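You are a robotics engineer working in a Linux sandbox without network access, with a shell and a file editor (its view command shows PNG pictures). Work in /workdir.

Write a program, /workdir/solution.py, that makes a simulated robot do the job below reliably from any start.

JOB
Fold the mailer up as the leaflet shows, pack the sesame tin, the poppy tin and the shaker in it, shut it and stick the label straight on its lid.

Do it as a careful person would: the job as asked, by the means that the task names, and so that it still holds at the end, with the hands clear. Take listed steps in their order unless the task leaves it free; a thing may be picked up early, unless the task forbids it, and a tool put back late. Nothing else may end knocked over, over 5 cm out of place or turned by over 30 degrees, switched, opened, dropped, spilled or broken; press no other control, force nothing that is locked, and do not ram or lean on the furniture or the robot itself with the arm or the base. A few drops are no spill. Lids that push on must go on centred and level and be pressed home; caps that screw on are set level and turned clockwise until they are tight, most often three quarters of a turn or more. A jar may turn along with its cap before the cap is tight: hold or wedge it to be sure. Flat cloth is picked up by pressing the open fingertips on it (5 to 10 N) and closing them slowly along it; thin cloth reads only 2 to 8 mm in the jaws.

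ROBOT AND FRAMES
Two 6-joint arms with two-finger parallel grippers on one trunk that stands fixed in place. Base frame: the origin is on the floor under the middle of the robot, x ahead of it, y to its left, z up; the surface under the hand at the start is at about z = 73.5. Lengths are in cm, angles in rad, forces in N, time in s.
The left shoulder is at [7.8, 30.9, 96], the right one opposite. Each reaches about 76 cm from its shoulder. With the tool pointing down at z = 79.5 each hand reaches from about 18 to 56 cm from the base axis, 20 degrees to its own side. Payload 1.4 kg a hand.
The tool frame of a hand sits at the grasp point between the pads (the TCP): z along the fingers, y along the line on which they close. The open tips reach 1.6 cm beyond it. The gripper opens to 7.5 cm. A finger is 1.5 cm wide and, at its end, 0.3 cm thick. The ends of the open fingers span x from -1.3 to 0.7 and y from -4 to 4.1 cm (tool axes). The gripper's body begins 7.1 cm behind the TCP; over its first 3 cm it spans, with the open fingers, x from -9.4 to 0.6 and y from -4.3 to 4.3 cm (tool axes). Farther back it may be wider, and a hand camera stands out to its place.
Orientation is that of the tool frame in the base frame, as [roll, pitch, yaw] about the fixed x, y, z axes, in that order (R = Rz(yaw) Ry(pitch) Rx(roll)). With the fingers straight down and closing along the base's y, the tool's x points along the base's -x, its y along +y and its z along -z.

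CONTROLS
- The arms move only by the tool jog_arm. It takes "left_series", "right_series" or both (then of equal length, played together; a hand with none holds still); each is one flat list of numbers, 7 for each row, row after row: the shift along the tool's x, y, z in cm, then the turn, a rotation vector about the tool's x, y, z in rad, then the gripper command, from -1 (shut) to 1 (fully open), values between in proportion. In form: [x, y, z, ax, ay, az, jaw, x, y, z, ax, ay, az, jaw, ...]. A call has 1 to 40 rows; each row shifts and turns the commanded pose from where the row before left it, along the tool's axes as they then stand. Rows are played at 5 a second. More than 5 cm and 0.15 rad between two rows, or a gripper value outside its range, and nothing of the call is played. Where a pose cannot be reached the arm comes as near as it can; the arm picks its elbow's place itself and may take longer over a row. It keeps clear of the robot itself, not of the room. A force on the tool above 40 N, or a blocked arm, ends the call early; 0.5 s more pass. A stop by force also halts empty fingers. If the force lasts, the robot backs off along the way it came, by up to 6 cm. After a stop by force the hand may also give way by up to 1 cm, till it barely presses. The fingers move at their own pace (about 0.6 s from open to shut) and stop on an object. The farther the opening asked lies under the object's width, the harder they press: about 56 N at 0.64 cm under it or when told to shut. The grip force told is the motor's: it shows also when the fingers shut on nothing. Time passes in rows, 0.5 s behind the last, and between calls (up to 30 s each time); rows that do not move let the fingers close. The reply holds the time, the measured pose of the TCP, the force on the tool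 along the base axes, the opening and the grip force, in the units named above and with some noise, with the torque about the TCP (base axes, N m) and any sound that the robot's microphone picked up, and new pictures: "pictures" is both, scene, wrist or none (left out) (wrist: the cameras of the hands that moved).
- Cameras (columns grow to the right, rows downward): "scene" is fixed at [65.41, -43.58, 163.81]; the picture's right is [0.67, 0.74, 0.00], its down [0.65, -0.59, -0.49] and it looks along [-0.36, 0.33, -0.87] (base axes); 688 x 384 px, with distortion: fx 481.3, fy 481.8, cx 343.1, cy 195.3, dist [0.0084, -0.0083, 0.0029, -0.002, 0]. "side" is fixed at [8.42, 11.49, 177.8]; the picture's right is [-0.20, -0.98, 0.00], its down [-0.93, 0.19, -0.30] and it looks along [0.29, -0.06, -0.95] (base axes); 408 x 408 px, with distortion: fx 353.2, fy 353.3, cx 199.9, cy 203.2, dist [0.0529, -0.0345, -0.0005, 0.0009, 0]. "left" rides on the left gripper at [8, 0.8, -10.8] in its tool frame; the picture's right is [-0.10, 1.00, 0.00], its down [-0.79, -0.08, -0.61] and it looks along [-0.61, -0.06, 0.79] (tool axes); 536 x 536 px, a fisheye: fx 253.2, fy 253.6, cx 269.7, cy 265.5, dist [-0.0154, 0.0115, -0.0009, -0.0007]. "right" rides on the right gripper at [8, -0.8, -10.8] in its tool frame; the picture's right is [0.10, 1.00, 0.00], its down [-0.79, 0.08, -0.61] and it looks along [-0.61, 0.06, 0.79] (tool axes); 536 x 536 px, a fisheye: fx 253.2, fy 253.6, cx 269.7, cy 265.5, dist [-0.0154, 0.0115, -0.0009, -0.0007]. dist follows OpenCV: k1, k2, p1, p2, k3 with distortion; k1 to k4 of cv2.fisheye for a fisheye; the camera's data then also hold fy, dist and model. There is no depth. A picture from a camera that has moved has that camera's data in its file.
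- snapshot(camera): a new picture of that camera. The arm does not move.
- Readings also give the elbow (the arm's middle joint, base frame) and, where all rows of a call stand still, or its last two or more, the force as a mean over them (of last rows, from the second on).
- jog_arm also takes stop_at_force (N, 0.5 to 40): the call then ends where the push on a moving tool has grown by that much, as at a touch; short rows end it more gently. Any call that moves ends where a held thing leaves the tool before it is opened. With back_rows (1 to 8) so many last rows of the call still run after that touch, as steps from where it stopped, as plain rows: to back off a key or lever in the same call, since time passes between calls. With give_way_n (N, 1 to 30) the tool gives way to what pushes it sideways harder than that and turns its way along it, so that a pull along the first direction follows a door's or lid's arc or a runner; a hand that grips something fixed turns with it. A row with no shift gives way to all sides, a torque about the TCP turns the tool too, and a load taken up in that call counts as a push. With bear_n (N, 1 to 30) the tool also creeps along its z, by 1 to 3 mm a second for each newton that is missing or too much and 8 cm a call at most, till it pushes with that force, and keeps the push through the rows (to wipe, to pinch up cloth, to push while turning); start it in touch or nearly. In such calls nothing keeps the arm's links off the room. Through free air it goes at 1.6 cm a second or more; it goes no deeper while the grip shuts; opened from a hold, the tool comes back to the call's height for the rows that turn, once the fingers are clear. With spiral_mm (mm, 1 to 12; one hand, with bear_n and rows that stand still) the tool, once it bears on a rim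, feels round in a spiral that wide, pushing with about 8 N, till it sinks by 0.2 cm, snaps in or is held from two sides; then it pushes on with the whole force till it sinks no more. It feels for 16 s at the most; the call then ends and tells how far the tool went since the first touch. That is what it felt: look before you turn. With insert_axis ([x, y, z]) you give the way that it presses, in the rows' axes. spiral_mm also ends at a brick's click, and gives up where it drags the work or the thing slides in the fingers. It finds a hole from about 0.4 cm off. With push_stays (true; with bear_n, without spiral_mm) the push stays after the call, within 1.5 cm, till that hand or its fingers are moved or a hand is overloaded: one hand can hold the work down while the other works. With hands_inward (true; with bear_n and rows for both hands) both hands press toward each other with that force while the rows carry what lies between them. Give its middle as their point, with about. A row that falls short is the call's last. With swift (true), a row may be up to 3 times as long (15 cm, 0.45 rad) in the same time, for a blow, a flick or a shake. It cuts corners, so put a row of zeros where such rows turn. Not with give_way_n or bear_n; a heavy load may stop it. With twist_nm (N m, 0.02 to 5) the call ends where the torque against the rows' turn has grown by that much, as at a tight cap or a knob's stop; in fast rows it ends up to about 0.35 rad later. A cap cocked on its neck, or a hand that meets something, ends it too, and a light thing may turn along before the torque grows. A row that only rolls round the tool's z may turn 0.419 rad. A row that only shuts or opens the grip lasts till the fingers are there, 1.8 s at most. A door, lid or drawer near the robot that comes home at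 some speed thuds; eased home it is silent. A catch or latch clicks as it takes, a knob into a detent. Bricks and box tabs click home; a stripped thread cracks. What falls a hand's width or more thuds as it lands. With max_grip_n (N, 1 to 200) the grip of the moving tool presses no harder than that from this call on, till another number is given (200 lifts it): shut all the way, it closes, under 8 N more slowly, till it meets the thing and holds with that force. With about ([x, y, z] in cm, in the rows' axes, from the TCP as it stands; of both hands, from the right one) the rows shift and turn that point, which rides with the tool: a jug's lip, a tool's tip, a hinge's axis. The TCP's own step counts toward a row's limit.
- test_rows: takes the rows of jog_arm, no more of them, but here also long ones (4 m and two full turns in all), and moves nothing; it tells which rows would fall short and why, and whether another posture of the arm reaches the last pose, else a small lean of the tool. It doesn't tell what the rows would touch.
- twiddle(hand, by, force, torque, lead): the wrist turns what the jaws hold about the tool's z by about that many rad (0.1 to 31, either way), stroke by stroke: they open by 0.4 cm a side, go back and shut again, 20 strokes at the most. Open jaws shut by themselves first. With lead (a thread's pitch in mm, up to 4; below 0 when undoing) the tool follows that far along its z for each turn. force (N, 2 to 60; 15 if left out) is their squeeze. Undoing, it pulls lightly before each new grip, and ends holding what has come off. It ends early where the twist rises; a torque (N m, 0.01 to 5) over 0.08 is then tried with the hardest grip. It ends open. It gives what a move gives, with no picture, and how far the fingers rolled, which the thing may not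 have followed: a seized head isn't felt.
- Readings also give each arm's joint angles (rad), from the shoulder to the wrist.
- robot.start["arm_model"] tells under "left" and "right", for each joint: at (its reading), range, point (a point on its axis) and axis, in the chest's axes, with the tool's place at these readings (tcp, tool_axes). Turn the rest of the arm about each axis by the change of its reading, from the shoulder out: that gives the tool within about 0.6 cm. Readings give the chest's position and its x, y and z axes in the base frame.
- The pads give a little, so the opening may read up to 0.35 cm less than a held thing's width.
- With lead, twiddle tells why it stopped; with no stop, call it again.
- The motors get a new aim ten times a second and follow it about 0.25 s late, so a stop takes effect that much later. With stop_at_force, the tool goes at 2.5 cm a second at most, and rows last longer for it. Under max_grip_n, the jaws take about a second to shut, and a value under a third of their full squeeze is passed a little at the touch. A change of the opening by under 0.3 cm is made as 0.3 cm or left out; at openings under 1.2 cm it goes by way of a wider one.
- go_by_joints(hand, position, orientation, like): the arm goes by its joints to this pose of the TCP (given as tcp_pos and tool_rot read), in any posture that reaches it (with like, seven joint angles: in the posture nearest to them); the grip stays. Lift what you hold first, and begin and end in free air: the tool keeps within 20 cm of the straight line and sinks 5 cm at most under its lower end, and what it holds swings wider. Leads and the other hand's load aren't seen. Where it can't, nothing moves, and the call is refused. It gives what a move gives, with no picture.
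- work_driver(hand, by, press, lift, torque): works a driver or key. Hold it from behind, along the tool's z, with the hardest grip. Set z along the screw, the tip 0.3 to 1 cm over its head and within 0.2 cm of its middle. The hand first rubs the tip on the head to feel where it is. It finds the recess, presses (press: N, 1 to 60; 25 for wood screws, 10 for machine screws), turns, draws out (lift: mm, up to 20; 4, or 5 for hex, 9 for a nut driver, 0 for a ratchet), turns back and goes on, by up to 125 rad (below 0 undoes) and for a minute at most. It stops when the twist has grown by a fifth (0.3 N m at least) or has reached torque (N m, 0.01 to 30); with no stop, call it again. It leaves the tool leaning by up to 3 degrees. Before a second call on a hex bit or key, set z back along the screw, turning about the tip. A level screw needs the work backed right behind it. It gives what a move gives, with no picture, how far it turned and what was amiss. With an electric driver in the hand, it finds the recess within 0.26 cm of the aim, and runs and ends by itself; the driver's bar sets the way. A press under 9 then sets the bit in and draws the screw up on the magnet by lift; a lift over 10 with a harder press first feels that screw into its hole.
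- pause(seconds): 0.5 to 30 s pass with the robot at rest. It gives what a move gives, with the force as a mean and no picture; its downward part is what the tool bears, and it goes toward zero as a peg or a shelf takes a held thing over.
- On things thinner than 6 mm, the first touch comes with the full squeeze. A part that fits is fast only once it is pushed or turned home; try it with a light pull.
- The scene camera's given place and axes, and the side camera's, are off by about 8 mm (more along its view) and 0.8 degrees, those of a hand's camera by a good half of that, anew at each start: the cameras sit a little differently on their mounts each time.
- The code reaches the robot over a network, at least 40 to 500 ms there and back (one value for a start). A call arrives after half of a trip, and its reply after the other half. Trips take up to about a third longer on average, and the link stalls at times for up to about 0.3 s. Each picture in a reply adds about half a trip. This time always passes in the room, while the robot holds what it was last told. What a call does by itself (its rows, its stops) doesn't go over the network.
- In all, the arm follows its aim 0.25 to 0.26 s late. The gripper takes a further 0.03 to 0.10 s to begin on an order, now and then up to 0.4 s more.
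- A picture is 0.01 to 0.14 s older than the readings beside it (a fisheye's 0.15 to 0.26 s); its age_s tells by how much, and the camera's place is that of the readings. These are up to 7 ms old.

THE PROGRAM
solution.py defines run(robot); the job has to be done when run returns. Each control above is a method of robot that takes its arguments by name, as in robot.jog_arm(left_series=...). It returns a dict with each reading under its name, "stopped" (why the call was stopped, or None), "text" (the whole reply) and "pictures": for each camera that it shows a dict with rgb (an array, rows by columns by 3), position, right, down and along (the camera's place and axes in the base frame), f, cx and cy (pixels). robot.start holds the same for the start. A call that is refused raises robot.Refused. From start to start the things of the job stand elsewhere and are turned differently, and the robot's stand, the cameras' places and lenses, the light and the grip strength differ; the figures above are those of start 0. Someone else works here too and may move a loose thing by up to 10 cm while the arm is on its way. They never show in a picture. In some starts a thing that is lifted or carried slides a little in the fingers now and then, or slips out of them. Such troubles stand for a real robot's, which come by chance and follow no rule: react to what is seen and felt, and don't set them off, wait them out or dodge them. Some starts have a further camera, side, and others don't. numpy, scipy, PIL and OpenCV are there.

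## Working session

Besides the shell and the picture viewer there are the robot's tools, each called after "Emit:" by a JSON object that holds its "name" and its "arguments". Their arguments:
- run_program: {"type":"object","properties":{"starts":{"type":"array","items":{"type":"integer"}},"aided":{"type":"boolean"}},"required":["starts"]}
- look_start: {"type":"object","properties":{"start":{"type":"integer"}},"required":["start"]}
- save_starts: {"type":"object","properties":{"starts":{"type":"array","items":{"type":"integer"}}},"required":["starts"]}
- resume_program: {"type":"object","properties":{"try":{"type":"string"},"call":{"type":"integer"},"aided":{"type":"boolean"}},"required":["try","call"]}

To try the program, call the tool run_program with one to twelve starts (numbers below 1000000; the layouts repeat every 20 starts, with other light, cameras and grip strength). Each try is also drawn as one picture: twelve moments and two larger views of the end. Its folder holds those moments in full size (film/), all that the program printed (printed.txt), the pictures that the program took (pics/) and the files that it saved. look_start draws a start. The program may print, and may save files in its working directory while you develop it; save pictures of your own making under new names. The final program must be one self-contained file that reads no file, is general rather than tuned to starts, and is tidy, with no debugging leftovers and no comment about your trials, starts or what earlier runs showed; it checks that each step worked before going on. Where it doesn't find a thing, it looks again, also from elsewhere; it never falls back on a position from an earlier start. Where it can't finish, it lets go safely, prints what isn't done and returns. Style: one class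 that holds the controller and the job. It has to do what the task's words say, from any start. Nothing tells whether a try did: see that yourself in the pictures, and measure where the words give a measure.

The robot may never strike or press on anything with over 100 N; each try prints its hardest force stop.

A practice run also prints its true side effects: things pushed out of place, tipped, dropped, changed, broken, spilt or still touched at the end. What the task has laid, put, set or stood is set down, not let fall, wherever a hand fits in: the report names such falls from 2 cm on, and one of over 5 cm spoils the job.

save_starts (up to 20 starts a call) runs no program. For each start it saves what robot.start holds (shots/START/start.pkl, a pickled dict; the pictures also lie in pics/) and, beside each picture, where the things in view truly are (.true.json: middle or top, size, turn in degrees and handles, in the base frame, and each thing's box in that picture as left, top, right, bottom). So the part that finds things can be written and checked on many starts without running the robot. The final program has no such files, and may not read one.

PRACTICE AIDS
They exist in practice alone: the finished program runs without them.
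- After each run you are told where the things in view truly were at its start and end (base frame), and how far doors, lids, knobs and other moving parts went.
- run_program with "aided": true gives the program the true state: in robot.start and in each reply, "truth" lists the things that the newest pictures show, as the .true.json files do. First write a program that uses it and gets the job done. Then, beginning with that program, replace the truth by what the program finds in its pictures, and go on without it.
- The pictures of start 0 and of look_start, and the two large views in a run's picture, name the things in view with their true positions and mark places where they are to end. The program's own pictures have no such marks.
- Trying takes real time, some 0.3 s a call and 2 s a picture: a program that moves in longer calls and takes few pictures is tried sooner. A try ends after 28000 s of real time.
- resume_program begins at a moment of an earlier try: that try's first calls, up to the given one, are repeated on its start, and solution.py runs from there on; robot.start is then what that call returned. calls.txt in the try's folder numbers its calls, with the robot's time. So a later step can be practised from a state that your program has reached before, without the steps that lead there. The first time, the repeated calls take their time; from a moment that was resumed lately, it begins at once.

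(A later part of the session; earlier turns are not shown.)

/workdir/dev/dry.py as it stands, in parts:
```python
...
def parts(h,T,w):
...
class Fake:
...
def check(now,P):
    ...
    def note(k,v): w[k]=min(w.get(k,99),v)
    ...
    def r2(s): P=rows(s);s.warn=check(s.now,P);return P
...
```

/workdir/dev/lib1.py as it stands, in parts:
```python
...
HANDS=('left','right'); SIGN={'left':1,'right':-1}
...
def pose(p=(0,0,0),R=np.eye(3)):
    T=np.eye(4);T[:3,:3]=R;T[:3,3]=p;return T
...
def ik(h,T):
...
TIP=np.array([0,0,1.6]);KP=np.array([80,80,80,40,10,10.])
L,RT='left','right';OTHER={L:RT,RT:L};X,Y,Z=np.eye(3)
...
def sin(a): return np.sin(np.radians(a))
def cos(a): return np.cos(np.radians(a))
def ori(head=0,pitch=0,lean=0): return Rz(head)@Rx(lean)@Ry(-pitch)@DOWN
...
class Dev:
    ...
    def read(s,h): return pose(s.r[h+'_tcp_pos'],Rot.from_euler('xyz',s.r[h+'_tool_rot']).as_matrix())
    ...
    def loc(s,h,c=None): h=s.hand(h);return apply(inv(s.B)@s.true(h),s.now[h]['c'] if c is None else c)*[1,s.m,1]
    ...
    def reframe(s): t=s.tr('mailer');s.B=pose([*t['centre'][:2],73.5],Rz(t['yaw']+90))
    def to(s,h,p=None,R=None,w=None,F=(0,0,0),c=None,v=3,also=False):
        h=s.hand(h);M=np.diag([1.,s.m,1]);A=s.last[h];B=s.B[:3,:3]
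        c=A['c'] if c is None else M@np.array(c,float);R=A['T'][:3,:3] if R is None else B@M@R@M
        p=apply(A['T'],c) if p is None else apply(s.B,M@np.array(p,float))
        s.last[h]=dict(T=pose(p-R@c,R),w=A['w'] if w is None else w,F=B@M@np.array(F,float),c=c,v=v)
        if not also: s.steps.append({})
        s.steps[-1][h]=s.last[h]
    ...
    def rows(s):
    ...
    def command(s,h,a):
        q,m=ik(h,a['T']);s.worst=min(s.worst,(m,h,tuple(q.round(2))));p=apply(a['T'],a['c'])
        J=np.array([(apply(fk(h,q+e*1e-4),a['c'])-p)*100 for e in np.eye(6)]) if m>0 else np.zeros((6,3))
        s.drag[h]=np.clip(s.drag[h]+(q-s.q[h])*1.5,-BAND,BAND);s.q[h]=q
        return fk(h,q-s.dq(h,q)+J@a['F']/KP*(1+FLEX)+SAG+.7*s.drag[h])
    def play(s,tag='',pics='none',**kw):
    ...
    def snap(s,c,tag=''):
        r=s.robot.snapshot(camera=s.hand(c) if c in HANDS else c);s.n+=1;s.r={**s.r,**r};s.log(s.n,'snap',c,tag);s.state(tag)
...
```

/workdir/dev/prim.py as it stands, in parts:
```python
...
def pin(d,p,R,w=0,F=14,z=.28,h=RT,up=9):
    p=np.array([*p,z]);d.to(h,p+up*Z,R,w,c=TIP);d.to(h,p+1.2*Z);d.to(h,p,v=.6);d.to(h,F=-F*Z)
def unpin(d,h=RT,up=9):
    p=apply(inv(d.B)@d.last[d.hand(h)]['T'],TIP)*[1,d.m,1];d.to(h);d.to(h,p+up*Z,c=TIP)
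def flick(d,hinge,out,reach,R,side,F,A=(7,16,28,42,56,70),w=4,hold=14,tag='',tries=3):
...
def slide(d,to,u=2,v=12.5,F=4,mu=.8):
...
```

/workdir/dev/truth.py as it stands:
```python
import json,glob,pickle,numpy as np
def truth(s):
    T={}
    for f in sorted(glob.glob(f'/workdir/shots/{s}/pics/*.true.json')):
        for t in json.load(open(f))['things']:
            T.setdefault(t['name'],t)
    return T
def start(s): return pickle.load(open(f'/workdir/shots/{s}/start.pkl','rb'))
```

```bash
cd /workdir/dev && cat prim.py && echo ------- && cat e3.py && echo ------- && cat e2.py && echo ------- && cat mk.sh show.sh dry.py
```

```text
def tilted(head,tilt,toward): return Rz(toward)@Ry(-tilt)@Rz(head-toward)@DOWN
def pin(d,p,R,w=0,F=14,z=.28,h=RT,up=9):
    p=np.array([*p,z]);d.to(h,p+up*Z,R,w,c=TIP);d.to(h,p+1.2*Z);d.to(h,p,v=.6);d.to(h,F=-F*Z)
def unpin(d,h=RT,up=9):
    p=apply(inv(d.B)@d.last[d.hand(h)]['T'],TIP)*[1,d.m,1];d.to(h);d.to(h,p+up*Z,c=TIP)
def flick(d,hinge,out,reach,R,side,F,A=(7,16,28,42,56,70),w=4,hold=14,tag='',tries=3):
    out=np.array([*out,0.]);c=[.5,side*w/2,1.6];p=np.array([*hinge,0.])+reach*out
    for k in range(tries):
        d.to(L,p+.8*out+5*Z,R,w,c=c);d.to(L,p+.8*out+Z);d.to(L,p+.8*out,v=.5);d.to(L,F=-4*Z)
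        d.to(L,p,F=-5*Z-2*out,v=.4);d.to(L,F=-5*Z-F*out);d.to(RT,F=-hold*Z+.4*F*out,also=True);d.play('push '+tag)
        q=d.loc(L);o=q-reach*out
        if (q-p)@out<-1.5: d.to(L,q+3*Z);d.to(RT,F=-hold*Z,also=True);d.play('miss');d.reframe();continue
        for a in A: r=cos(a)*out+sin(a)*Z;d.to(L,o+reach*r,F=-F*r+2*(cos(a)*Z-sin(a)*out))
        d.play('flick');e=d.loc(L)-o;rr=np.hypot(e@out,e[2]);d.log(np.array([rr,np.degrees(np.arctan2(e[2],e@out))]))
        d.to(L,o+(reach+1)*r+Z);d.to(RT,F=-hold*Z,also=True);d.play('off');d.reframe()
        if rr>reach-.5: return True
def arc(d,hinge,out,r,angles,v=2,h=L,lift=.28,R=None):
    hinge=np.array([*hinge,0.]);out=np.array([*out,0.])
    for a in angles: d.to(h,hinge+r*(cos(a)*out+sin(a)*Z)+.28*Z+lift*(sin(a)*out-cos(a)*Z),R,v=v)
def W(d,p): return apply(inv(d.B),p)
def WR(d,R): return d.B[:3,:3].T@R
def stage(d,name,q,tilt=30):
    t=d.tr(name);p=np.array(t['centre']);p[2]=73.5+2.0;q=np.array([*q,p[2]]);az=lambda p:np.degrees(np.arctan2(p[1]-30,p[0]-6))
    c=[-.6,0,0];p[2]+=.1;q[2]+=.1
    d.to(L,W(d,p+9*Z),WR(d,ori(az(p),tilt)),7.5,c=c,v=4);d.to(L,W(d,p),v=2);d.hold();d.to(L,w=3);d.hold(2);d.to(L,W(d,p+7*Z));d.to(L,W(d,q+7*Z),WR(d,ori(az(q),tilt)));d.to(L,W(d,q),v=1.5);d.hold();d.to(L,w=7.5);d.hold();d.to(L,W(d,q+9*Z));d.play('stage')
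def slide(d,to,u=2,v=12.5,F=4,mu=.8):
    R=tilted(-60,12,-55)
    def both(p,**k): d.to(L,p,R,0,c=TIP,**k);d.m=-1;d.to(L,p,R,0,c=TIP,also=True,**k);d.m=1
    p=np.array([u,v,.28]);both(p+9*Z);both(p+Z);both(p,v=.6);both(p,F=-F*Z);d.play('press')
    d.B=pose([to[0],to[1],73.5],Rz(to[2]))
    for k in range(3):
        for d.m in(1,-1):
            e=(p-d.loc(L))*[1,1,0];n=np.linalg.norm(e);d.to(L,F=-F*Z+mu*F*e/max(n,.5),also=d.m<0)
        for d.m in(1,-1):
            e=(p-d.loc(L))*[1,1,0];n=np.linalg.norm(e);d.to(L,p,R,F=-F*Z+mu*F*e/max(n,.5),v=1,also=d.m<0)
        d.m=1;d.play('drag')
    both(p);both(p+9*Z);d.play('up');d.reframe()
def wingT(a,b,lam=0): return pose([5.65,0,.14],Ry(-a))@pose([5.8,0,0],Ry(-lam))@pose([0,9.73,0],Rx(b))
-------
def job(d):
    slide(d,(39,5,0));d.snap(RT)
    d.to(L,[-11,4,7],ori(-90,10,10));pin(d,(8.5,0),ori(55,20),w=6.5);d.play('pin');d.reframe()
    flick(d,(-5.65,3),(-1,0),5.75,ori(-90,10,10),-1,9,hold=16,tag='front')
    for d.m in(1,-1):
        if d.m>0: d.to(L,[-8,16,10]);unpin(d)
        else: unpin(d,L,12)
        d.to(L,[5,20,11],ori(0,15));pin(d,(14,-3),ori(10,30),w=7);d.play('pin','wrist')
        flick(d,(18.7,9.73),(0,1),4.97,ori(0,25,-10),1,8,tag='wing',tries=2)
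        d.to(L,[8,20,11],ori(0,15));unpin(d);pin(d,(4,-2),ori(10,15),w=7);d.play('pin')
        flick(d,(7.5,10.48),(0,1),5.3,ori(0,8,-10),1,7,tag='ear',tries=2)
        d.to(L,[5,20,10]);flick(d,(0,17),(0,1),6,ori(0,3,-10),1,8,tag='side',tries=2)
-------
def job(d):
    slide(d,(34,0,0))
    d.to(L,[15,22,14],ori(0,20));pin(d,(13.5,-4),tilted(0,25,30));d.play('pin')
    flick(d,(18.7,9.73),(0,1),4.97,ori(0,20,-6),1,10,tag='wing')
    unpin(d);pin(d,(-2,-7),tilted(60,22,45));d.play('pin');d.reframe()
    G=Rx(-90)@DOWN
    def at(a,b,r=3.0,**k): T=wingT(a,b);d.to(L,apply(T,[6.8,r,0]),T[:3,:3]@G,c=TIP,**k)
    d.to(L,[18,17,8]);at(0,45,8,w=4.5);at(0,45,v=1.5);d.hold();d.to(L,w=0);d.hold(2);d.play('pinch','scene')
    for a in(15,30,45): at(a,45)
    d.play('swing')
    for a,b in((60,45),(70,45),(80,45)): at(a,b)
    d.play('swing','scene')
    for a,b in((60,40),(40,35)): at(a,b)
    d.to(L,w=3);d.hold();at(40,35,8);d.play('free','scene')
    unpin(d);d.to(L,[2,20,12],tilted(-60,12,-55));d.play();d.reframe()
    slide(d,(39,0,0),u=0)
    d.to(L,[-8,15,9]);pin(d,(3.5,-5),tilted(10,20,40));d.to(L,[-11,4,7],ori(-90,25,6));d.play('over');d.reframe()
    flick(d,(-5.65,3),(-1,0),5.75,ori(-90,25,6),-1,9,hold=16,tag='front')
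    c=[0,-2,.3];d.to(L,[-12.5,9,7],c=c);d.to(L,[-12.5,9,2]);arc(d,(-5.65,9),(-1,0),5.75,[20,40,60,80,96],lift=.2);d.play('fold')
    d.to(L,c=[0,-2,1.6]);arc(d,(-5.65,9),(-1,0),4.5,[115,135]);d.play('fold');arc(d,(-5.65,9),(-1,0),4.5,[155,175]);d.play('fold');d.to(L,F=-6*Z);d.play('press','scene')
    arc(d,(-5.65,9),(-1,0),4.5,[150,120,90,60]);d.to(L,[-9,9,10]);d.play('free','scene')
    unpin(d);pin(d,(0,-19),tilted(40,20,25),F=16);d.to(L,[0,20,12],ori(0,10,-20),0,c=TIP);d.to(L,[13.5,18,5],ori(0,5,-62));d.to(L,[13.5,16,2.3]);d.to(L,[13.5,7.8,2.3]);d.play('pin','scene')
    arc(d,(5.65,7.8),(1,0),7,[30,45,60,75,90]);d.play('fold')
    for r,a in((7,105),(6.5,120),(5.5,135)): arc(d,(5.65,7.8),(1,0),r,[a],R=ori(0,5,-62+(a-90)/3))
    d.play('fold','scene')
    arc(d,(5.65,7.8),(1,0),4.6,[145,160]);d.play('fold')
    arc(d,(5.65,7.8),(1,0),4.6,[178]);d.to(L,F=-6*Z);d.play('press','scene')
    arc(d,(5.65,7.8),(1,0),4.6,[160,140]);arc(d,(5.65,7.8),(1,0),7,[115,100,80,60]);d.to(L,[11,20,9]);d.play('free','scene')
-------
#!/bin/bash
# mk.sh exp.py [run call] : build solution.py (optionally with saved controller state) and dry-run it
cd /workdir/dev; cat lib1.py prim.py $1 > ../solution.py
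[ -n "$2" ] && python3 -c "
import pickle,base64,glob
print('RESUME=',base64.b64encode(pickle.dumps(pickle.load(open(glob.glob('../runs/$2*/mem.pkl')[0],'rb'))[$3])))" >> ../solution.py
python3 dry.py
#!/bin/bash
# show.sh [pattern] [run]
cd /workdir/runs; cd ${2:-$(ls -t | head -1)}; pwd
sed -n "/${1:-.}/,\$p" log.txt | awk '/^[0-9]/{printf "\n"} {printf "%s", $0}' | sed 's/  */ /g; s/\[ /[/g' | cut -c1-${W:-330}; echo
"""dry run of ../solution.py with a perfect robot: checks limits, table / plate / hand-hand clearance"""
import sys,os,pickle,importlib.util,numpy as np
from scipy.spatial import cKDTree
from lib1 import *
from truth import start,truth
def cyl(c,ax,r,h,n=12,m=3):
    ax=np.array(ax,float);a=np.cross(ax,[.3,.5,.8]);a/=np.linalg.norm(a);b=np.cross(ax,a)
    return np.array([np.array(c)+r*(np.cos(t)*a+np.sin(t)*b)+z*ax for t in np.linspace(0,6.283,n,endpoint=False) for z in np.linspace(-h,h,m)])
def box(lo,hi,n=4): return np.stack(np.meshgrid(*[np.linspace(a,b,n) for a,b in zip(lo,hi)]),-1).reshape(-1,3)
def parts(h,T,w):
    f=[]
    for z in np.linspace(1.6,-5,12):
        x0=np.interp(-z,[-1.6,1,2.8,3.3,5],[-.4,-3,-6,-8.5,-8.5]);t=.15+.32*(1.6-z)
        f+=[(x,sg*y,z) for x in np.linspace(x0,.6,5) for y in(w/2,min(w/2+t,6)) for sg in(1,-1)]
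    q,_=ik(h,T);s=SIGN[h];R1=rot([0,0,-s*q[0]]);R2=R1@rot([0,q[1],0]);R3=R2@rot([0,q[2]-np.pi/2,0]);R4=R3@rot([0,q[3],0])
    P2=np.array([6,30*s,96])+R1@[2,0,0]+R2@[0,0,26.4];P3=P2+R3@[24.5,0,6];W=P3+R4@[7.4,0,0]
    return dict(finger=apply(T,f),body=apply(T,np.r_[box([-9.5,-4.3,-10],[.6,4.3,-6.8]),cyl([-4.4,0,-12],Z,2.9,3)]),cam=apply(T,box([6.5,-1.8+.8*s,-14.2],[10.1,1.8+.8*s,-10.6],3)),
        wrist=np.r_[cyl(W+R4@[0,0,4],R4[:,2],3.2,3.5),cyl(P3,R4[:,1],3.2,3.5),cyl((P2+P3)/2,(P3-P2)/25.2,3,12.6,m=8)])
class Fake:
    class Refused(Exception): pass
    def __init__(s,n,at=None):
        s.start=at or start(n);s.start.setdefault('truth',list(truth(n).values()));s.r=dict(s.start);s.n=0;s.hist=[]
        s.T={h:pose(s.r[h+'_tcp_pos'],Rot.from_euler('xyz',s.r[h+'_tool_rot']).as_matrix()) for h in HANDS};s.r.update(text='',stopped=None)
    def jog_arm(s,swift=False,**k):
        rows={h:np.reshape(k[h+'_series'],(-1,7)) for h in HANDS if h+'_series' in k};n=len(next(iter(rows.values())));s.n+=1
        for i in range(n):
            for h in rows:
                r=rows[h][i];assert np.linalg.norm(r[:3])<=5*(3 if swift else 1) and np.linalg.norm(r[3:6])<=.15*(3 if swift else 1),r
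                s.T[h]=s.T[h]@pose(r[:3],rot(r[3:6]));s.r[h+'_width']=(r[6]+1)*3.75
                s.r[h+'_tcp_pos']=s.T[h][:3,3];s.r[h+'_tool_rot']=Rot.from_matrix(s.T[h][:3,:3]).as_euler('xyz')
        s.r['time']+=n*.2+.7;return dict(s.r)
    def snapshot(s,camera): s.n+=1;return dict(s.r)
    def pause(s,seconds): s.n+=1;return dict(s.r)
def check(now,P):
    w={}
    def note(k,v): w[k]=min(w.get(k,99),v)
    cur=dict(now)
    for row in P[::2]+P[-1:]:
        cur.update(row);G={h:parts(h,cur[h]['T'],cur[h]['w']) for h in HANDS}
        for h in row:
            for k,p in G[h].items():
                if k!='finger': note(h[0]+k+'-table',p[:,2].min()-73.5)
                note(h[0]+k+'-plate',np.linalg.norm(np.maximum(0,np.c_[p[:,0]-16.2,p[:,2]-86.5,79-p[:,2]]),axis=1).min())
        for a,p in G[L].items():
            t=cKDTree(p)
            for b,q in G[RT].items(): note(a+'-'+b,t.query(q)[0].min())
    return ' '.join(f'{k}:{v:.1f}' for k,v in w.items() if v<1.3)
if __name__=='__main__':
    sp=importlib.util.spec_from_file_location('sol','/workdir/solution.py');m=importlib.util.module_from_spec(sp);sp.loader.exec_module(m)
    os.makedirs('/tmp/dry',exist_ok=True);os.chdir('/tmp/dry')
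    rows=m.Dev.rows;play=m.Dev.play
    def r2(s): P=rows(s);s.warn=check(s.now,P);return P
    def p2(s,tag='',*a,**k):
        r=play(s,tag,*a,**k)
        if s.warn: print(s.n,tag,s.warn)
        return r
    m.Dev.rows=r2;m.Dev.play=p2;true=m.Dev.true;m.Dev.true=lambda s,h:s.now[h]['T'] if hasattr(s,'now') else true(s,h)
    m.Dev.reframe=lambda s:None
    f=Fake(int(sys.argv[1]) if len(sys.argv)>1 else 16);m.run(f);print('calls',f.n,'time',round(f.r['time']));os.system('grep LIMIT log.txt')
```

```bash
cd /workdir; echo ------; cat dev/lib1.py; echo -----; cat dev/kp.py
```

```text
------
import numpy as np, pickle, cv2
from scipy.spatial.transform import Rotation as Rot
np.set_printoptions(precision=1,suppress=True,linewidth=220)
HANDS=('left','right'); SIGN={'left':1,'right':-1}
def rot(v): return cv2.Rodrigues(np.asarray(v,float))[0]
def rvec(R): return Rot.from_matrix(R).as_rotvec()
def pose(p=(0,0,0),R=np.eye(3)):
    T=np.eye(4);T[:3,:3]=R;T[:3,3]=p;return T
def inv(T): return pose(-T[:3,:3].T@T[:3,3],T[:3,:3].T)
def apply(T,P): return np.asarray(P,float)@T[:3,:3].T+T[:3,3]
def Rx(d): return rot([np.radians(d),0,0])
def Ry(d): return rot([0,np.radians(d),0])
def Rz(d): return rot([0,0,np.radians(d)])
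DOWN=np.diag([-1.,1,-1]); T0=np.array([[0,0,1.],[0,1,0],[-1,0,0]])
LIM=np.array([[-2.583,3.019],[-1.535,2.059],[0.035,3.054],[-1.535,1.535],[0.035,3.106],[-2.059,2.059]])
def fk(h,q):
    s=SIGN[h];R1=rot([0,0,-s*q[0]]);R2=R1@rot([0,q[1],0]);R3=R2@rot([0,q[2]-np.pi/2,0]);R4=R3@rot([0,q[3],0])
    R=R4@rot([0,0,s*(q[4]-np.pi/2)])@rot([-s*q[5],0,0])@T0
    return pose(np.array([6,30*s,96])+R1@[2,0,0]+R2@[0,0,26.4]+R3@[24.5,0,6]+R4@[7.4,0,0]+R@[4.4,0,16.63],R)
def ik(h,T):
    s=SIGN[h];W=T[:3,3]-T[:3,:3]@[4.4,0,16.63]-[6,30*s,96];a=np.arctan2(W[1],W[0])
    M=rot([0,0,-a])@T[:3,:3]@T0.T
    b=np.arctan2(-M[2,0],M[0,0]);c=np.arcsin(np.clip(M[1,0],-1,1));d=np.arctan2(-M[1,2],M[1,1])
    x=np.hypot(W[0],W[1])-2-7.4*np.cos(b);z=W[2]+7.4*np.sin(b);L=np.hypot(24.5,6);r=np.hypot(x,z)
    ce=(r*r-26.4**2-L*L)/(2*26.4*L);e=np.arccos(np.clip(ce,-1,1))
    q1=np.arctan2(x,z)-np.arctan2(L*np.sin(e),26.4+L*np.cos(e));q2=e+np.arctan2(6,24.5)
    q=np.array([-s*a,q1,q2,b-q1-q2+np.pi/2,s*c+np.pi/2,-s*d])
    return q,min(np.min(q-LIM[:,0]),np.min(LIM[:,1]-q),(26.4+L-r)/10)
def grav(h,q):
    s=SIGN[h];R2=rot([0,q[1],0]);R3=R2@rot([0,q[2]-np.pi/2,0]);R4=R3@rot([0,q[3],0]);R5=R4@rot([0,0,s*(q[4]-np.pi/2)]);R=R5@rot([-s*q[5],0,0])@T0
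    P1=np.zeros(3);P2=R2@[0,0,26.4];P3=P2+R3@[24.5,0,6];W=P3+R4@[7.4,0,0]
    P=[P1,P1,P2,P3,W,W];y=np.array([0,1.,0]);A=[0*y,y,y,y,s*R4[:,2],-s*R5[:,0]]
    ms=[(1,P2/2,1.24),(2,(P2+P3)/2,0.85),(3,W+R4@[0,0,3.95],0.46),(4,W+R5@[3.5,0,0],0.35),(5,W+R@[0,0,7.6],0.6)]
    return np.array([sum(np.cross(c-P[j],[0,0,-9.81*m])@A[j]/100 for i,c,m in ms if i>=j) for j in range(6)])
def mix(A,B,t,c=np.zeros(3)):
    R=A[:3,:3]@rot(t*rvec(A[:3,:3].T@B[:3,:3]));return pose((1-t)*apply(A,c)+t*apply(B,c)-R@c,R)
TIP=np.array([0,0,1.6]);KP=np.array([80,80,80,40,10,10.])
L,RT='left','right';OTHER={L:RT,RT:L};X,Y,Z=np.eye(3)
BAND=np.array([4,11,10,8,5,4])*1e-3;SAG=np.array([1,-3,9,-6,0,2])*1e-3
FLEX=np.array([.1,0,.03,.1,.12,.1])
def sin(a): return np.sin(np.radians(a))
def cos(a): return np.cos(np.radians(a))
def ori(head=0,pitch=0,lean=0): return Rz(head)@Rx(lean)@Ry(-pitch)@DOWN
class Stop(Exception): pass
class Dev:
    def __init__(s,robot,cal=None,frame=None):
        s.robot=robot;s.r=robot.start;s.cal=cal or {h:np.zeros(17) for h in HANDS};s.B=frame if frame is not None else np.eye(4)
        s.cmd={h:s.read(h) for h in HANDS};s.m=1;s.steps=[]
        s.now={h:dict(T=s.true(h),w=(s.r[h+'_width'] if s.r[h+'_grasp_force']<5 else 0),F=np.zeros(3),c=TIP,v=3) for h in HANDS};s.last=dict(s.now)
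        s.q={h:ik(h,s.true(h))[0] for h in HANDS};s.drag={h:np.zeros(6) for h in HANDS}
        s.n=0;s.f=open('log.txt','w');s.keep=[];s.ang={};s.mem={}
    def restore(s,path,n):
        s.__dict__.update(pickle.load(open(path,'rb'))[n]);s.steps=[];s.last=dict(s.now)
    def log(s,*a): print(*a,file=s.f,flush=True)
    def read(s,h): return pose(s.r[h+'_tcp_pos'],Rot.from_euler('xyz',s.r[h+'_tool_rot']).as_matrix())
    def dq(s,h,q): x=s.cal[h];return np.radians(x[:6]+np.r_[0,x[12:17]]*grav(h,q))
    def true(s,h): q,_=ik(h,s.read(h));e=ik(h,s.cmd[h])[0]-q-SAG;return fk(h,q+s.dq(h,q)-FLEX*(e-np.clip(e,-BAND,BAND)))
    def hand(s,h): return h if s.m>0 else OTHER[h]
    def loc(s,h,c=None): h=s.hand(h);return apply(inv(s.B)@s.true(h),s.now[h]['c'] if c is None else c)*[1,s.m,1]
    def tr(s,n): return [t for t in s.r['truth'] if t['name']==n][0]
    def reframe(s): t=s.tr('mailer');s.B=pose([*t['centre'][:2],73.5],Rz(t['yaw']+90))
    def to(s,h,p=None,R=None,w=None,F=(0,0,0),c=None,v=3,also=False):
        h=s.hand(h);M=np.diag([1.,s.m,1]);A=s.last[h];B=s.B[:3,:3]
        c=A['c'] if c is None else M@np.array(c,float);R=A['T'][:3,:3] if R is None else B@M@R@M
        p=apply(A['T'],c) if p is None else apply(s.B,M@np.array(p,float))
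        s.last[h]=dict(T=pose(p-R@c,R),w=A['w'] if w is None else w,F=B@M@np.array(F,float),c=c,v=v)
        if not also: s.steps.append({})
        s.steps[-1][h]=s.last[h]
    def hold(s,n=1): s.steps+=[{}]*n
    def rows(s):
        hands=sorted({h for st in s.steps for h in st});cur=dict(s.now);out=[]
        for st in s.steps:
            n=1
            for h,b in st.items():
                a=cur[h];n=max(n,np.linalg.norm(apply(b['T'],b['c'])-apply(a['T'],b['c']))/b['v'],np.linalg.norm(rvec(a['T'][:3,:3].T@b['T'][:3,:3]))/0.12,np.linalg.norm(b['F']-a['F'])/7,abs(b['w']-a['w'])/2.5)
            n=int(np.ceil(n-1e-6))
            for i in range(1,n+1):
                t=i/n;out.append({h:dict(st[h],T=mix(cur[h]['T'],st[h]['T'],t,st[h]['c']),w=cur[h]['w']*(1-t)+st[h]['w']*t,F=cur[h]['F']*(1-t)+st[h]['F']*t) if h in st else cur[h] for h in hands})
            cur.update(st)
        s.steps=[];return out
    def command(s,h,a):
        q,m=ik(h,a['T']);s.worst=min(s.worst,(m,h,tuple(q.round(2))));p=apply(a['T'],a['c'])
        J=np.array([(apply(fk(h,q+e*1e-4),a['c'])-p)*100 for e in np.eye(6)]) if m>0 else np.zeros((6,3))
        s.drag[h]=np.clip(s.drag[h]+(q-s.q[h])*1.5,-BAND,BAND);s.q[h]=q
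        return fk(h,q-s.dq(h,q)+J@a['F']/KP*(1+FLEX)+SAG+.7*s.drag[h])
    def play(s,tag='',pics='none',**kw):
        P=s.rows()
        for k in range(0,len(P),40):
            a={h+'_series':[] for h in P[0]};s.worst=(9,);big=0
            for row in P[k:k+40]:
                for h,b in row.items():
                    C=s.command(h,b);d=inv(s.cmd[h])@C;s.cmd[h]=C;s.now[h]=b;t=rvec(d[:3,:3]);big=max(big,np.linalg.norm(t)/.149,np.linalg.norm(d[:3,3])/4.99)
                    a[h+'_series']+=[round(float(x),5) for x in(*d[:3,3],*t,min(1,b['w']/3.75-1))]
            s.r=s.robot.jog_arm(**a,pictures=pics if k+40>=len(P) else 'none',**kw,**({'swift':True} if big>1 else {}));s.n+=1
            extra=[l for l in s.r['text'].split('\n') if not l.startswith(('left_','right_','chest','time','stops so')) and 'allow' not in l]
            s.log(s.n,tag,'t',round(s.r['time']),*[e.replace('out of reach, approached as far as the arm can','SHORT')[:90] for e in extra],*(['LIMIT',*s.worst[1:2],np.array(s.worst[2])] if s.worst[0]<.03 else []))
            for h in P[0]:
                b=s.now[h];p=apply(inv(s.B)@s.true(h),b['c']);s.log('   ',h[0],p,'e',p-apply(inv(s.B)@b['T'],b['c']),'F',np.round(s.r[h+'_wrist_force']).astype(int),'w',round(s.r[h+'_width'],1))
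            for h in HANDS:
                if s.r['stopped'] or h+' hand out of reach' in s.r['text']: s.cmd[h]=s.read(h);s.now[h]=dict(s.now[h],T=s.true(h),F=np.zeros(3))
            s.state(tag)
            if s.r['stopped'] or 'out of reach' in s.r['text']:
                s.bad=getattr(s,'bad',0)+1
                if s.bad>2: raise Stop
                break
        s.last=dict(s.now);return s.r
    def snap(s,c,tag=''):
        r=s.robot.snapshot(camera=s.hand(c) if c in HANDS else c);s.n+=1;s.r={**s.r,**r};s.log(s.n,'snap',c,tag);s.state(tag)
    def state(s,tag=''):
        short=lambda n:''.join(w[0] for w in n.split()[1:]).upper();A={}
        for t in s.r.get('truth') or []:
            if t['name']=='mailer': A['M']=f"{t['centre']}{t['yaw']+90:.0f}/{t['tilt']:.0f}".replace(' ','')
            if 'now' in t: A[short(t['name'])]=int(round(t['now']))
        s.log('      ',*[f'{k}={v}' for k,v in sorted(A.items()) if s.ang.get(k,0)!=v]);s.ang.update(A)
        s.keep.append((s.n,tag,s.r,dict(s.cmd)));s.mem[s.n]=pickle.loads(pickle.dumps({k:s.__dict__[k] for k in('cal','B','cmd','now','q','drag','n','ang')}))
    def save(s): pickle.dump(s.keep,open('keep.pkl','wb'));pickle.dump(s.mem,open('mem.pkl','wb'))
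CAL16={'right':np.array([0.1,-0.28,-0.46,-0.67,0.39,0.14,0.16,0.6,-0.48,-0.1,-0.31,-0.16,0.02,0.11,0.64,0.5,0.51]),'left':np.array([-0.43,0.02,-0.83,0.43,1.91,7.91,0.03,0.33,-0.1,-0.3,-0.12,-0.11,0.01,0.22,0.23,0.97,0.31])}
def run(robot):
    d=Dev(robot,CAL16,pose([28.3,-1.7,73.5],Rz(1.35)))
    if RESUME:
        import base64;d.__dict__.update(pickle.loads(base64.b64decode(RESUME)));d.last=dict(d.now)
    try: job(d)
    except Stop: pass
    finally: d.save()
RESUME=None
-----
from lib1 import *
import glob
np.set_printoptions(precision=2,suppress=True,linewidth=200)
im=np.full((600,1500,3),255,np.uint8)
for hi,h in enumerate(HANDS):
    E=[];Tq=[]
    for f in sorted(glob.glob('../runs/01[2-8]*/keep.pkl')):
        for k in pickle.load(open(f,'rb')):
            r=k[2]
            if r['stopped'] or 'reach' in r['text']: continue
            T=pose(r[h+'_tcp_pos'],Rot.from_euler('xyz',r[h+'_tool_rot']).as_matrix());q,m=ik(h,T);qc,m2=ik(h,k[3][h])
            if min(m,m2)<.05: continue
            J=np.array([np.r_[(fk(h,q+e*1e-4)[:3,3]-T[:3,3])*100,rvec(fk(h,q+e*1e-4)[:3,:3]@T[:3,:3].T)*1e4] for e in np.eye(6)])
            E.append(qc-q);Tq.append(-J@np.r_[r[h+'_wrist_force'],r[h+'_ft_torque']])
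    E=np.array(E);Tq=np.array(Tq)
    for j in range(6):
        c=np.polyfit(E[:,j],Tq[:,j],1);print(h,j+1,c,np.std(np.polyval(c,E[:,j])-Tq[:,j]).round(2),'range',E[:,j].min().round(3),E[:,j].max().round(3))
        s=110/np.abs(E[:,j]).max();o=(125+250*j,150+300*hi);cv2.line(im,(o[0]-110,o[1]+110),(o[0]+110,o[1]-110),(0,200,0));cv2.drawMarker(im,o,(0,0,0),0,200)
        for e,t in zip(E[:,j],Tq[:,j]): cv2.circle(im,(int(o[0]+e*s),int(o[1]-t/KP[j]*s)),1,(0,0,255),-1)
cv2.imwrite('v.png',im)
```

View /workdir/dev/v_scene.png

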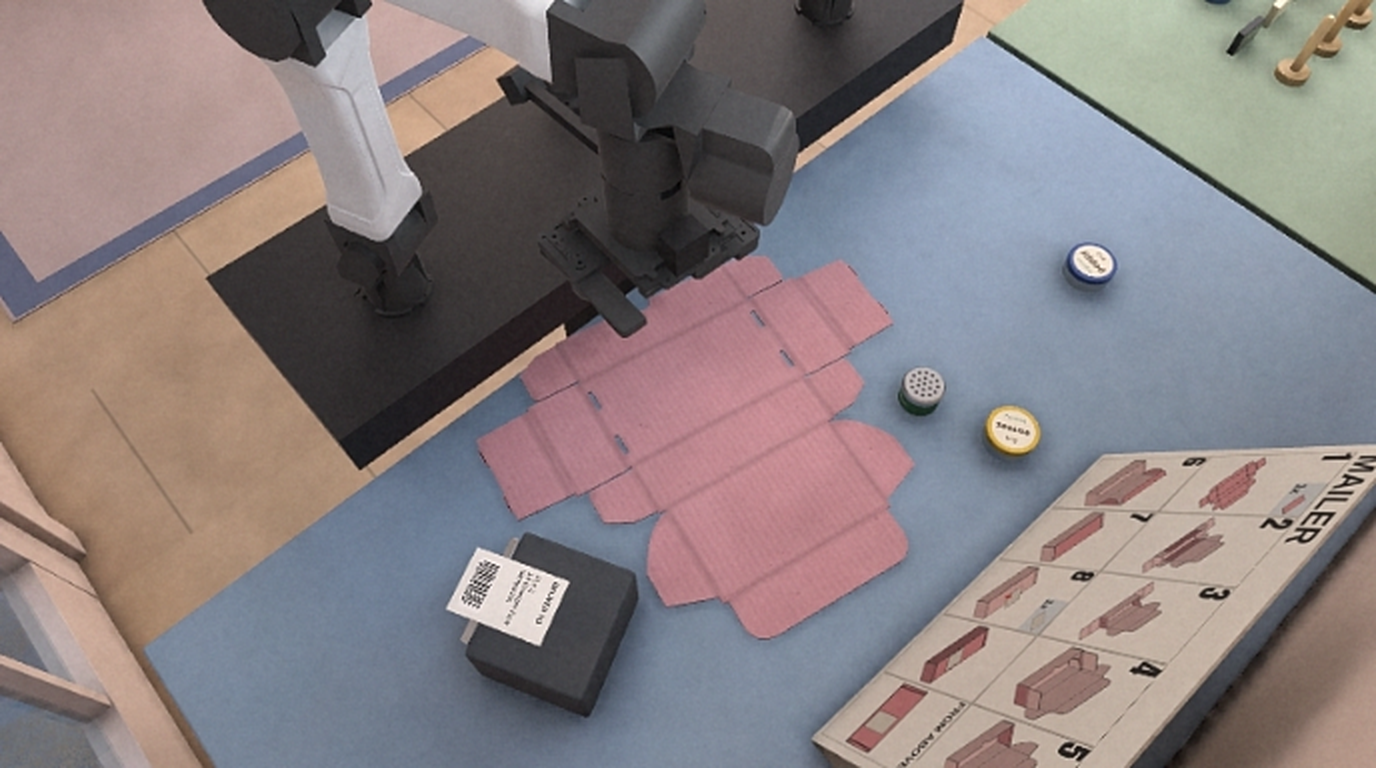

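View /workdir/dev/v.png

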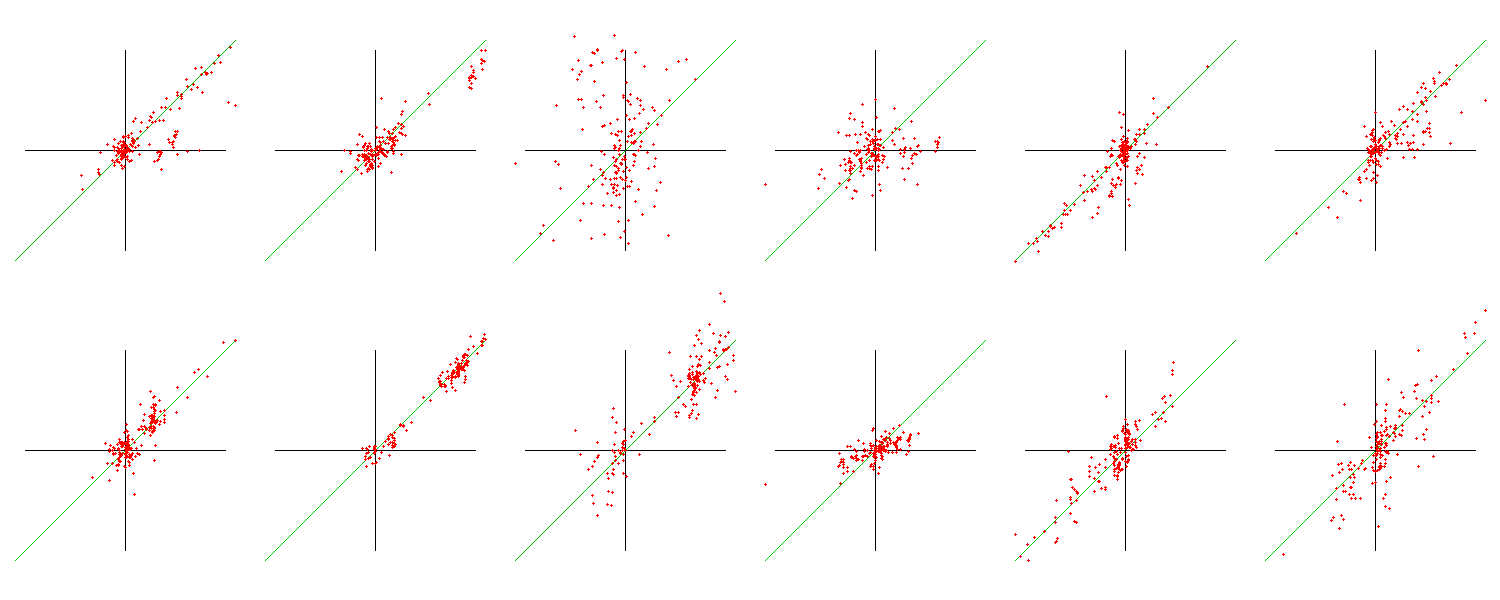

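```bash
cd /workdir/dev && sed -i 's/KP=np.array(\[80,80,80,40,10,10.\])/KP=np.array([80,80,80,10,10,10.])/' lib1.py && cat >> prim.py <<'E'
def both(d,p=None,R=None,w=None,**k):
    d.m=1;d.to(L,p,R,w,**k);d.m=-1;d.to(L,p,R,w,also=True,**k);d.m=1
def flick2(d,u,hv,reach,R,F,A=(7,16,28,42,56,70,85),w=4,tag=''):
    c=[.5,w/2,1.6];p=np.array([u,hv+reach,0.])
    both(d,p+.8*Y+6*Z,R,w,c=c);both(d,p+.8*Y+Z);both(d,p+.8*Y,v=.5);both(d,F=-4*Z);both(d,p,F=-4*Z-2*Y,v=.4);both(d,F=-4*Z-F*Y);d.play('push '+tag)
    o={}
    for d.m in(-1,1): o[d.m]=d.loc(L)-reach*Y
    for a in A:
        r=cos(a)*Y+sin(a)*Z
        for d.m in(-1,1): d.to(L,o[d.m]+reach*r,F=-F*r+2*(cos(a)*Z-sin(a)*Y),also=d.m>0)
    d.play('flick','scene')
    both(d,o[1]+(reach+1)*r+Z);d.play('off');d.reframe()
E
cat > e3.py <<'E'
def job(d):
    slide(d,(39,5,0));d.snap(RT)
    flick2(d,0,17,6,ori(0,5,-8),12,tag='sides')
    both(d,[0,16,12])
    d.to(L,[-11,4,9],ori(-90,10,10));pin(d,(8.5,0),ori(55,20),w=6.5,up=11);d.play('pin');d.reframe()
    flick(d,(-5.65,3),(-1,0),5.75,ori(-90,10,10),-1,12,hold=18,tag='front')
    for d.m in(1,-1):
        if d.m>0: d.to(L,[-8,16,12]);unpin(d)
        else: unpin(d,L,12)
        d.to(L,[10,20,12],ori(0,15));pin(d,(14,-3),ori(10,30),w=7);d.play('pin','wrist')
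        flick(d,(18.7,9.73),(0,1),4.97,ori(0,25,-10),1,10,tag='wing',tries=2,hold=17)
        d.to(L,[10,20,11],ori(0,15));unpin(d);pin(d,(5,-2),ori(10,15),w=7);d.play('pin')
        flick(d,(8.5,10.48),(0,1),5.3,ori(0,8,-10),1,10,tag='ear',tries=2,hold=17)
        d.to(L,[9,16,12])
E
./mk.sh e3.py 012 2
```

```text
calls 29 time 83
```

Emit:
{"name": "resume_program", "arguments": {"try": "012_start16", "call": 2, "aided": true}}

```text
start 16: the program ran to its end; ended at 52 s after 14 calls; force stops 1, the hardest at 40 N; side effects: gift box is still touched; gift box front is still touched; gift box back is still touched; picture: runs/019_start16/film.png
truly, at the start (base frame, cm): mailer middle [28.3, -1.7, 73.6], turned -89.0 degrees; sesame tin middle [66.3, 25.2, 74.7], turned -146.0 degrees; mailer inside top [28.7, -1.7, 73.8], turned -89.0 degrees; poppy tin middle [54.9, 18.0, 74.7], turned -46.0 degrees; shaker middle [45.6, 27.9, 75.2], turned 151.0 degrees; label middle [48.3, -29.9, 81.0], turned -102.0 degrees; mailer left inner wall middle [27.8, 18.5, 73.6], turned to 0.0 degrees (shut 90.0, open 0.0); mailer left wall top middle [27.9, 15.3, 73.6], turned to 0.0 degrees (shut 90.0, open 0.0); mailer left back ear middle [36.4, 11.5, 73.6], turned to 0.0 degrees (shut 90.0, open 0.0); mailer left outer wall middle [28.0, 12.1, 73.6], turned to 0.0 degrees (shut 90.0, open 0.0); mailer left lid wing middle [45.0, 10.5, 73.6], turned to 0.0 degrees (shut 90.0, open 0.0); mailer right outer wall middle [28.6, -15.4, 73.6], turned to 0.0 degrees (shut 90.0, open 0.0); mailer right front ear middle [20.2, -14.9, 73.6], turned to -0.0 degrees (shut 90.0, open 0.0); mailer front wall middle [19.8, -1.9, 73.6], turned to -0.0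 degrees (shut 90.0, open 0.0); mailer right wall top middle [28.7, -18.7, 73.6], turned to 0.0 degrees (shut 90.0, open 0.0); mailer left front ear middle [19.6, 11.1, 73.6], turned to -0.0 degrees (shut 90.0, open 0.0)
truly, at the end (base frame, cm): mailer middle [38.2, 4.3, 73.6], turned -93.0 degrees; sesame tin middle [66.3, 25.2, 74.7], turned -146.0 degrees; mailer inside top [38.6, 4.3, 73.8], turned -93.0 degrees; poppy tin middle [54.1, 37.3, 74.7], turned -22.0 degrees; shaker middle [47.3, 41.2, 75.2], turned 170.0 degrees; label middle [48.3, -29.9, 81.0], turned -102.0 degrees; mailer back wall middle [46.8, 3.9, 73.6], turned to -0.0 degrees (shut 90.0, open 0.0); mailer front wall middle [29.7, 4.7, 73.7], turned to 0.2 degrees (shut 90.0, open 0.0); mailer lid middle [55.2, 3.5, 73.7], turned to 0.1 degrees (shut 90.0, open 0.0); mailer left front ear middle [30.5, 17.7, 73.7], turned to 0.0 degrees (shut 90.0, open 0.0); mailer right back ear middle [46.0, -9.1, 73.7], turned to 0.4 degrees (shut 90.0, open 0.0); mailer left back ear middle [47.3, 16.9, 73.7], turned to 0.7 degrees (shut 90.0, open 0.0); mailer left outer wall middle [38.9, 18.1, 73.7], turned to 0.3 degrees (shut 90.0, open 0.0); mailer right lid wing middle [54.7, -8.3, 73.7], turned to 0.1 degrees (shut 90.0, open 0.0); mailer right outer wall middle [37.6, -9.4, 73.7], turned to 0.2 degrees (shut 90.0, open 0.0); mailer left lid wing middle [55.8, 15.3, 73.7], turned to 0.3 degrees (shut 90.0, open 0.0)
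truly, parts that move: mailer left inner wall turns from 90 (shut) to 0 (open) degrees: 0 at the start, 0 to 67.3 on the way, 30.7 at the end; mailer left wall top turns from 90 (shut) to 0 (open) degrees: 0 at the start, 0 to 5.9 on the way, 0.4 at the end; mailer left back ear turns from 90 (shut) to 0 (open) degrees: 0 at the start, 0 to 0.7 on the way, 0.7 at the end; mailer left outer wall turns from 90 (shut) to 0 (open) degrees: 0 at the start, -0.1 to 0.4 on the way, 0.3 at the end; mailer left lid wing turns from 90 (shut) to 0 (open) degrees: 0 at the start, 0 to 0.3 on the way, 0.3 at the end; mailer right outer wall turns from 90 (shut) to 0 (open) degrees: 0 at the start, -0.1 to 0.4 on the way, 0.2 at the end; mailer right front ear turns from 90 (shut) to 0 (open) degrees: -0 at the start, -0 to -0 on the way, 0 at the end; mailer front wall turns from 90 (shut) to 0 (open) degrees: -0 at the start, -0 to 0.4 on the way, 0.2 at the end
```

```bash
cd /workdir/dev && ./show.sh
```

```text
/workdir/runs/019_start16

3 press t 23 l [1.6 12.6 0.4] e [-0.4 0.1 0.1] F [-4 3 9] w 0.0 r [1.7 -12.7 0.4] e [-0.3 -0.2 0.2] F [0 2 12] w 0.0 
4 drag t 26 l [2.8 12.8 0.3] e [0.8 0.3 0.1] F [-6 0 6] w 0.0 r [2.6 -12.3 0.5] e [0.6 0.2 0.2] F [-9 -7 7] w 0.0 M=[38.2,4.1,73.7]0/0
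5 drag t 27 l [2.2 12.3 0.3] e [0.2 -0.2 0. ] F [2 2 6] w 0.0 r [1.6 -12.4 0.5] e [-0.4 0.1 0.2] F [-2 -2 5] w 0.0 M=[37.7,4.0,73.6]-1/0
6 drag t 28 l [2.3 12.5 0.3] e [0.3 -0. 0. ] F [3 -1 6] w 0.0 r [3.1 -12.5 0.5] e [1.1 0. 0.2] F [-4 -3 5] w 0.0 
7 up t 30 l [1.9 12.6 9.2] e [-0.1 0.1 -0.1] F [1 0 -5] w 0.0 r [2. -12.9 9.3] e [-0. -0.4 0. ] F [-2 0 -2] w 0.0 M=[37.7,4.0,73.7]-1/0
8 snap right 
9 push sides t 34 l [-0.3 23.3 -0.1] e [-0.3 0.3 -0.1] F [-3 15 5] w 4.1 r [-0.1 -22.6 0. ] e [-0.1 0.4 0. ] F [-5 -13 5] w 4.1 M=[37.7,4.2,73.7]-1/0
10 flick t 36 l [-0.7 19.3 5.3] e [-0.4 1.5 -0.5] F [4 4 8] w 4.0 r [-0.5 -20.1 4.9] e [-0.4 -3. -1.2] F [-6 -9 7] w 4.0 LIW=67 LWT=6 M=[37.4,4.2,73.6]-1/0 RIW=47 RWT=10
11 off t 37 l [-0.2 18.5 8. ] e [0. 0.6 0.1] F [3 1 -3] w 4.0 r [0.1 -18.6 7.9] e [0.3 -0.7 0. ] F [-1 -1 -2] w 4.0 LIW=31 LWT=0 RIW=19 RWT=-1
12 pin t 44 l [-11.3 4.3 8.9] e [-0.3 0.3 -0.1] F [1 -2 0] w 4.0 r [8.1 -0.1 0.5] e [-0.4 -0.1 0.2] F [5 4 16] w 6.5 
13 push front t 47 l [-10.9 3.7 0.2] e [0.5 0.7 0.2] F [-16 4 12] w 4.1 r [8. -0.2 0.3] e [-0.5 -0.2 -0. ] F [8 4 21] w 6.5 LBE=1 M=[37.8,4.3,73.6]-2/0
14 flick t 48 left hand SHORT: row 1 (row 1: the arm would meet the other arm; short by 2.3 cm and 0.035 l [-10.4 3.1 0.2] e [-3.3 -0.6 -5.3] F [-10 0 3] w 4.1 [5.1 1.3]
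15 off t 49 left hand SHORT: row 2 (row 2: the arm would meet the other arm; short by 2.8 cm and 0.017 stopped in row 3 (right hand): the force on the tool passed its limit at 40 N (the reading l [-11.1 3.2 1.1] e [-3.6 -0.5 -6.4] F [0 0 1] w 4.0 r [9.1 0.3 1. ] e [0.6 0.3 0.8] F [2 0 1] w 6.5 M=[38.0,4.3,73.7]-2/0
16 push front t 52 left hand SHORT: row 12 (row 12: the arm would meet the other arm; short by 1.7 cm and 0.0 right hand SHORT: row 12 (row 12: the arm would meet the other arm; short by 1.1 cm and 0. l [-11.1 3.6 0.2] e [0.3 0.6 0.2] F [-14 7 10] w 4.1 r [7.5 -0.2 0.4] e [-0.8 -0.3 -0.5] F [11 4 14] w 6.5 M=[38.2,4.3,73.6]-3/0
```

```bash
cd /workdir/dev && python3 - <<'E'
import re
s=open('dry.py').read()
s=s.replace("""    def r2(s): P=rows(s);s.warn=check(s.now,P);return P""","""    def r2(s):
        P=rows(s);sv=dict(s.q),dict(s.drag);s.worst=(9,);C=lambda row:{h:dict(b,C=s.command(h,b)) for h,b in row.items()}
        s.warn=check(C(s.now),[C(r) for r in P]);s.q,s.drag=sv;return P""")
s=s.replace("G={h:parts(h,cur[h]['T'],cur[h]['w']) for h in HANDS}","G={h:parts(h,cur[h]['C'],cur[h]['w']) for h in HANDS}")
s=s.replace("if k!='finger': note(h[0]+k+'-table',p[:,2].min()-73.5)","if k!='finger': note(h[0]+k+'-table',parts(h,cur[h]['T'],cur[h]['w'])[k][:,2].min()-73.5)")
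open('dry.py','w').write(s)
E
cat > t1.py <<'E'
from dry import *
for y in (12,17,25):
  for z in (3,8,14):
    o=[]
    for x in (26,30,34,38,42,46,50,54,58):
        ok=[]
        for p in range(-70,100,5):
            R=ori(0,p,0);T=pose(np.array([x,y,73.5+z])-R@TIP,R);q,m=ik(L,T);G=parts(L,T,0)
            pl=min(np.linalg.norm(np.maximum(0,np.c_[P[:,0]-16.2,P[:,2]-86.5,79-P[:,2]]),axis=1).min() for P in G.values());tb=min(P[:,2].min()-73.5 for P in G.values())
            if m>.06 and pl>1 and tb>.8: ok.append(p)
        o.append(f'{x}:{ok[0]}..{ok[-1]}' if ok else f'{x}:-')
    print(y,z,*o)
E
python3 t1.py
```

```text
12 3 26:-40..5 30:-40..10 34:-30..30 38:-25..55 42:-15..55 46:-10..55 50:0..55 54:10..55 58:20..55
12 8 26:-40..25 30:-35..25 34:-25..35 38:-20..75 42:-15..75 46:-5..75 50:0..75 54:10..75 58:20..75
12 14 26:-30..50 30:-25..50 34:-20..50 38:-15..80 42:-5..80 46:0..85 50:5..85 54:15..85 58:25..90
17 3 26:-40..5 30:-40..10 34:-35..30 38:-25..55 42:-20..55 46:-15..55 50:-5..55 54:5..55 58:15..55
17 8 26:-45..25 30:-35..25 34:-30..35 38:-25..70 42:-15..70 46:-10..75 50:0..75 54:10..75 58:15..75
17 14 26:-35..50 30:-25..50 34:-20..50 38:-15..80 42:-10..80 46:-5..80 50:5..85 54:10..85 58:20..90
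25 3 26:-40..5 30:-40..10 34:-35..30 38:-30..55 42:-20..55 46:-15..55 50:-5..55 54:0..55 58:10..55
25 8 26:-45..25 30:-40..25 34:-30..35 38:-25..60 42:-20..70 46:-10..70 50:-5..75 54:5..75 58:15..75
25 14 26:-35..50 30:-30..50 34:-25..50 38:-15..65 42:-10..75 46:-5..80 50:0..80 54:10..85 58:15..85
```

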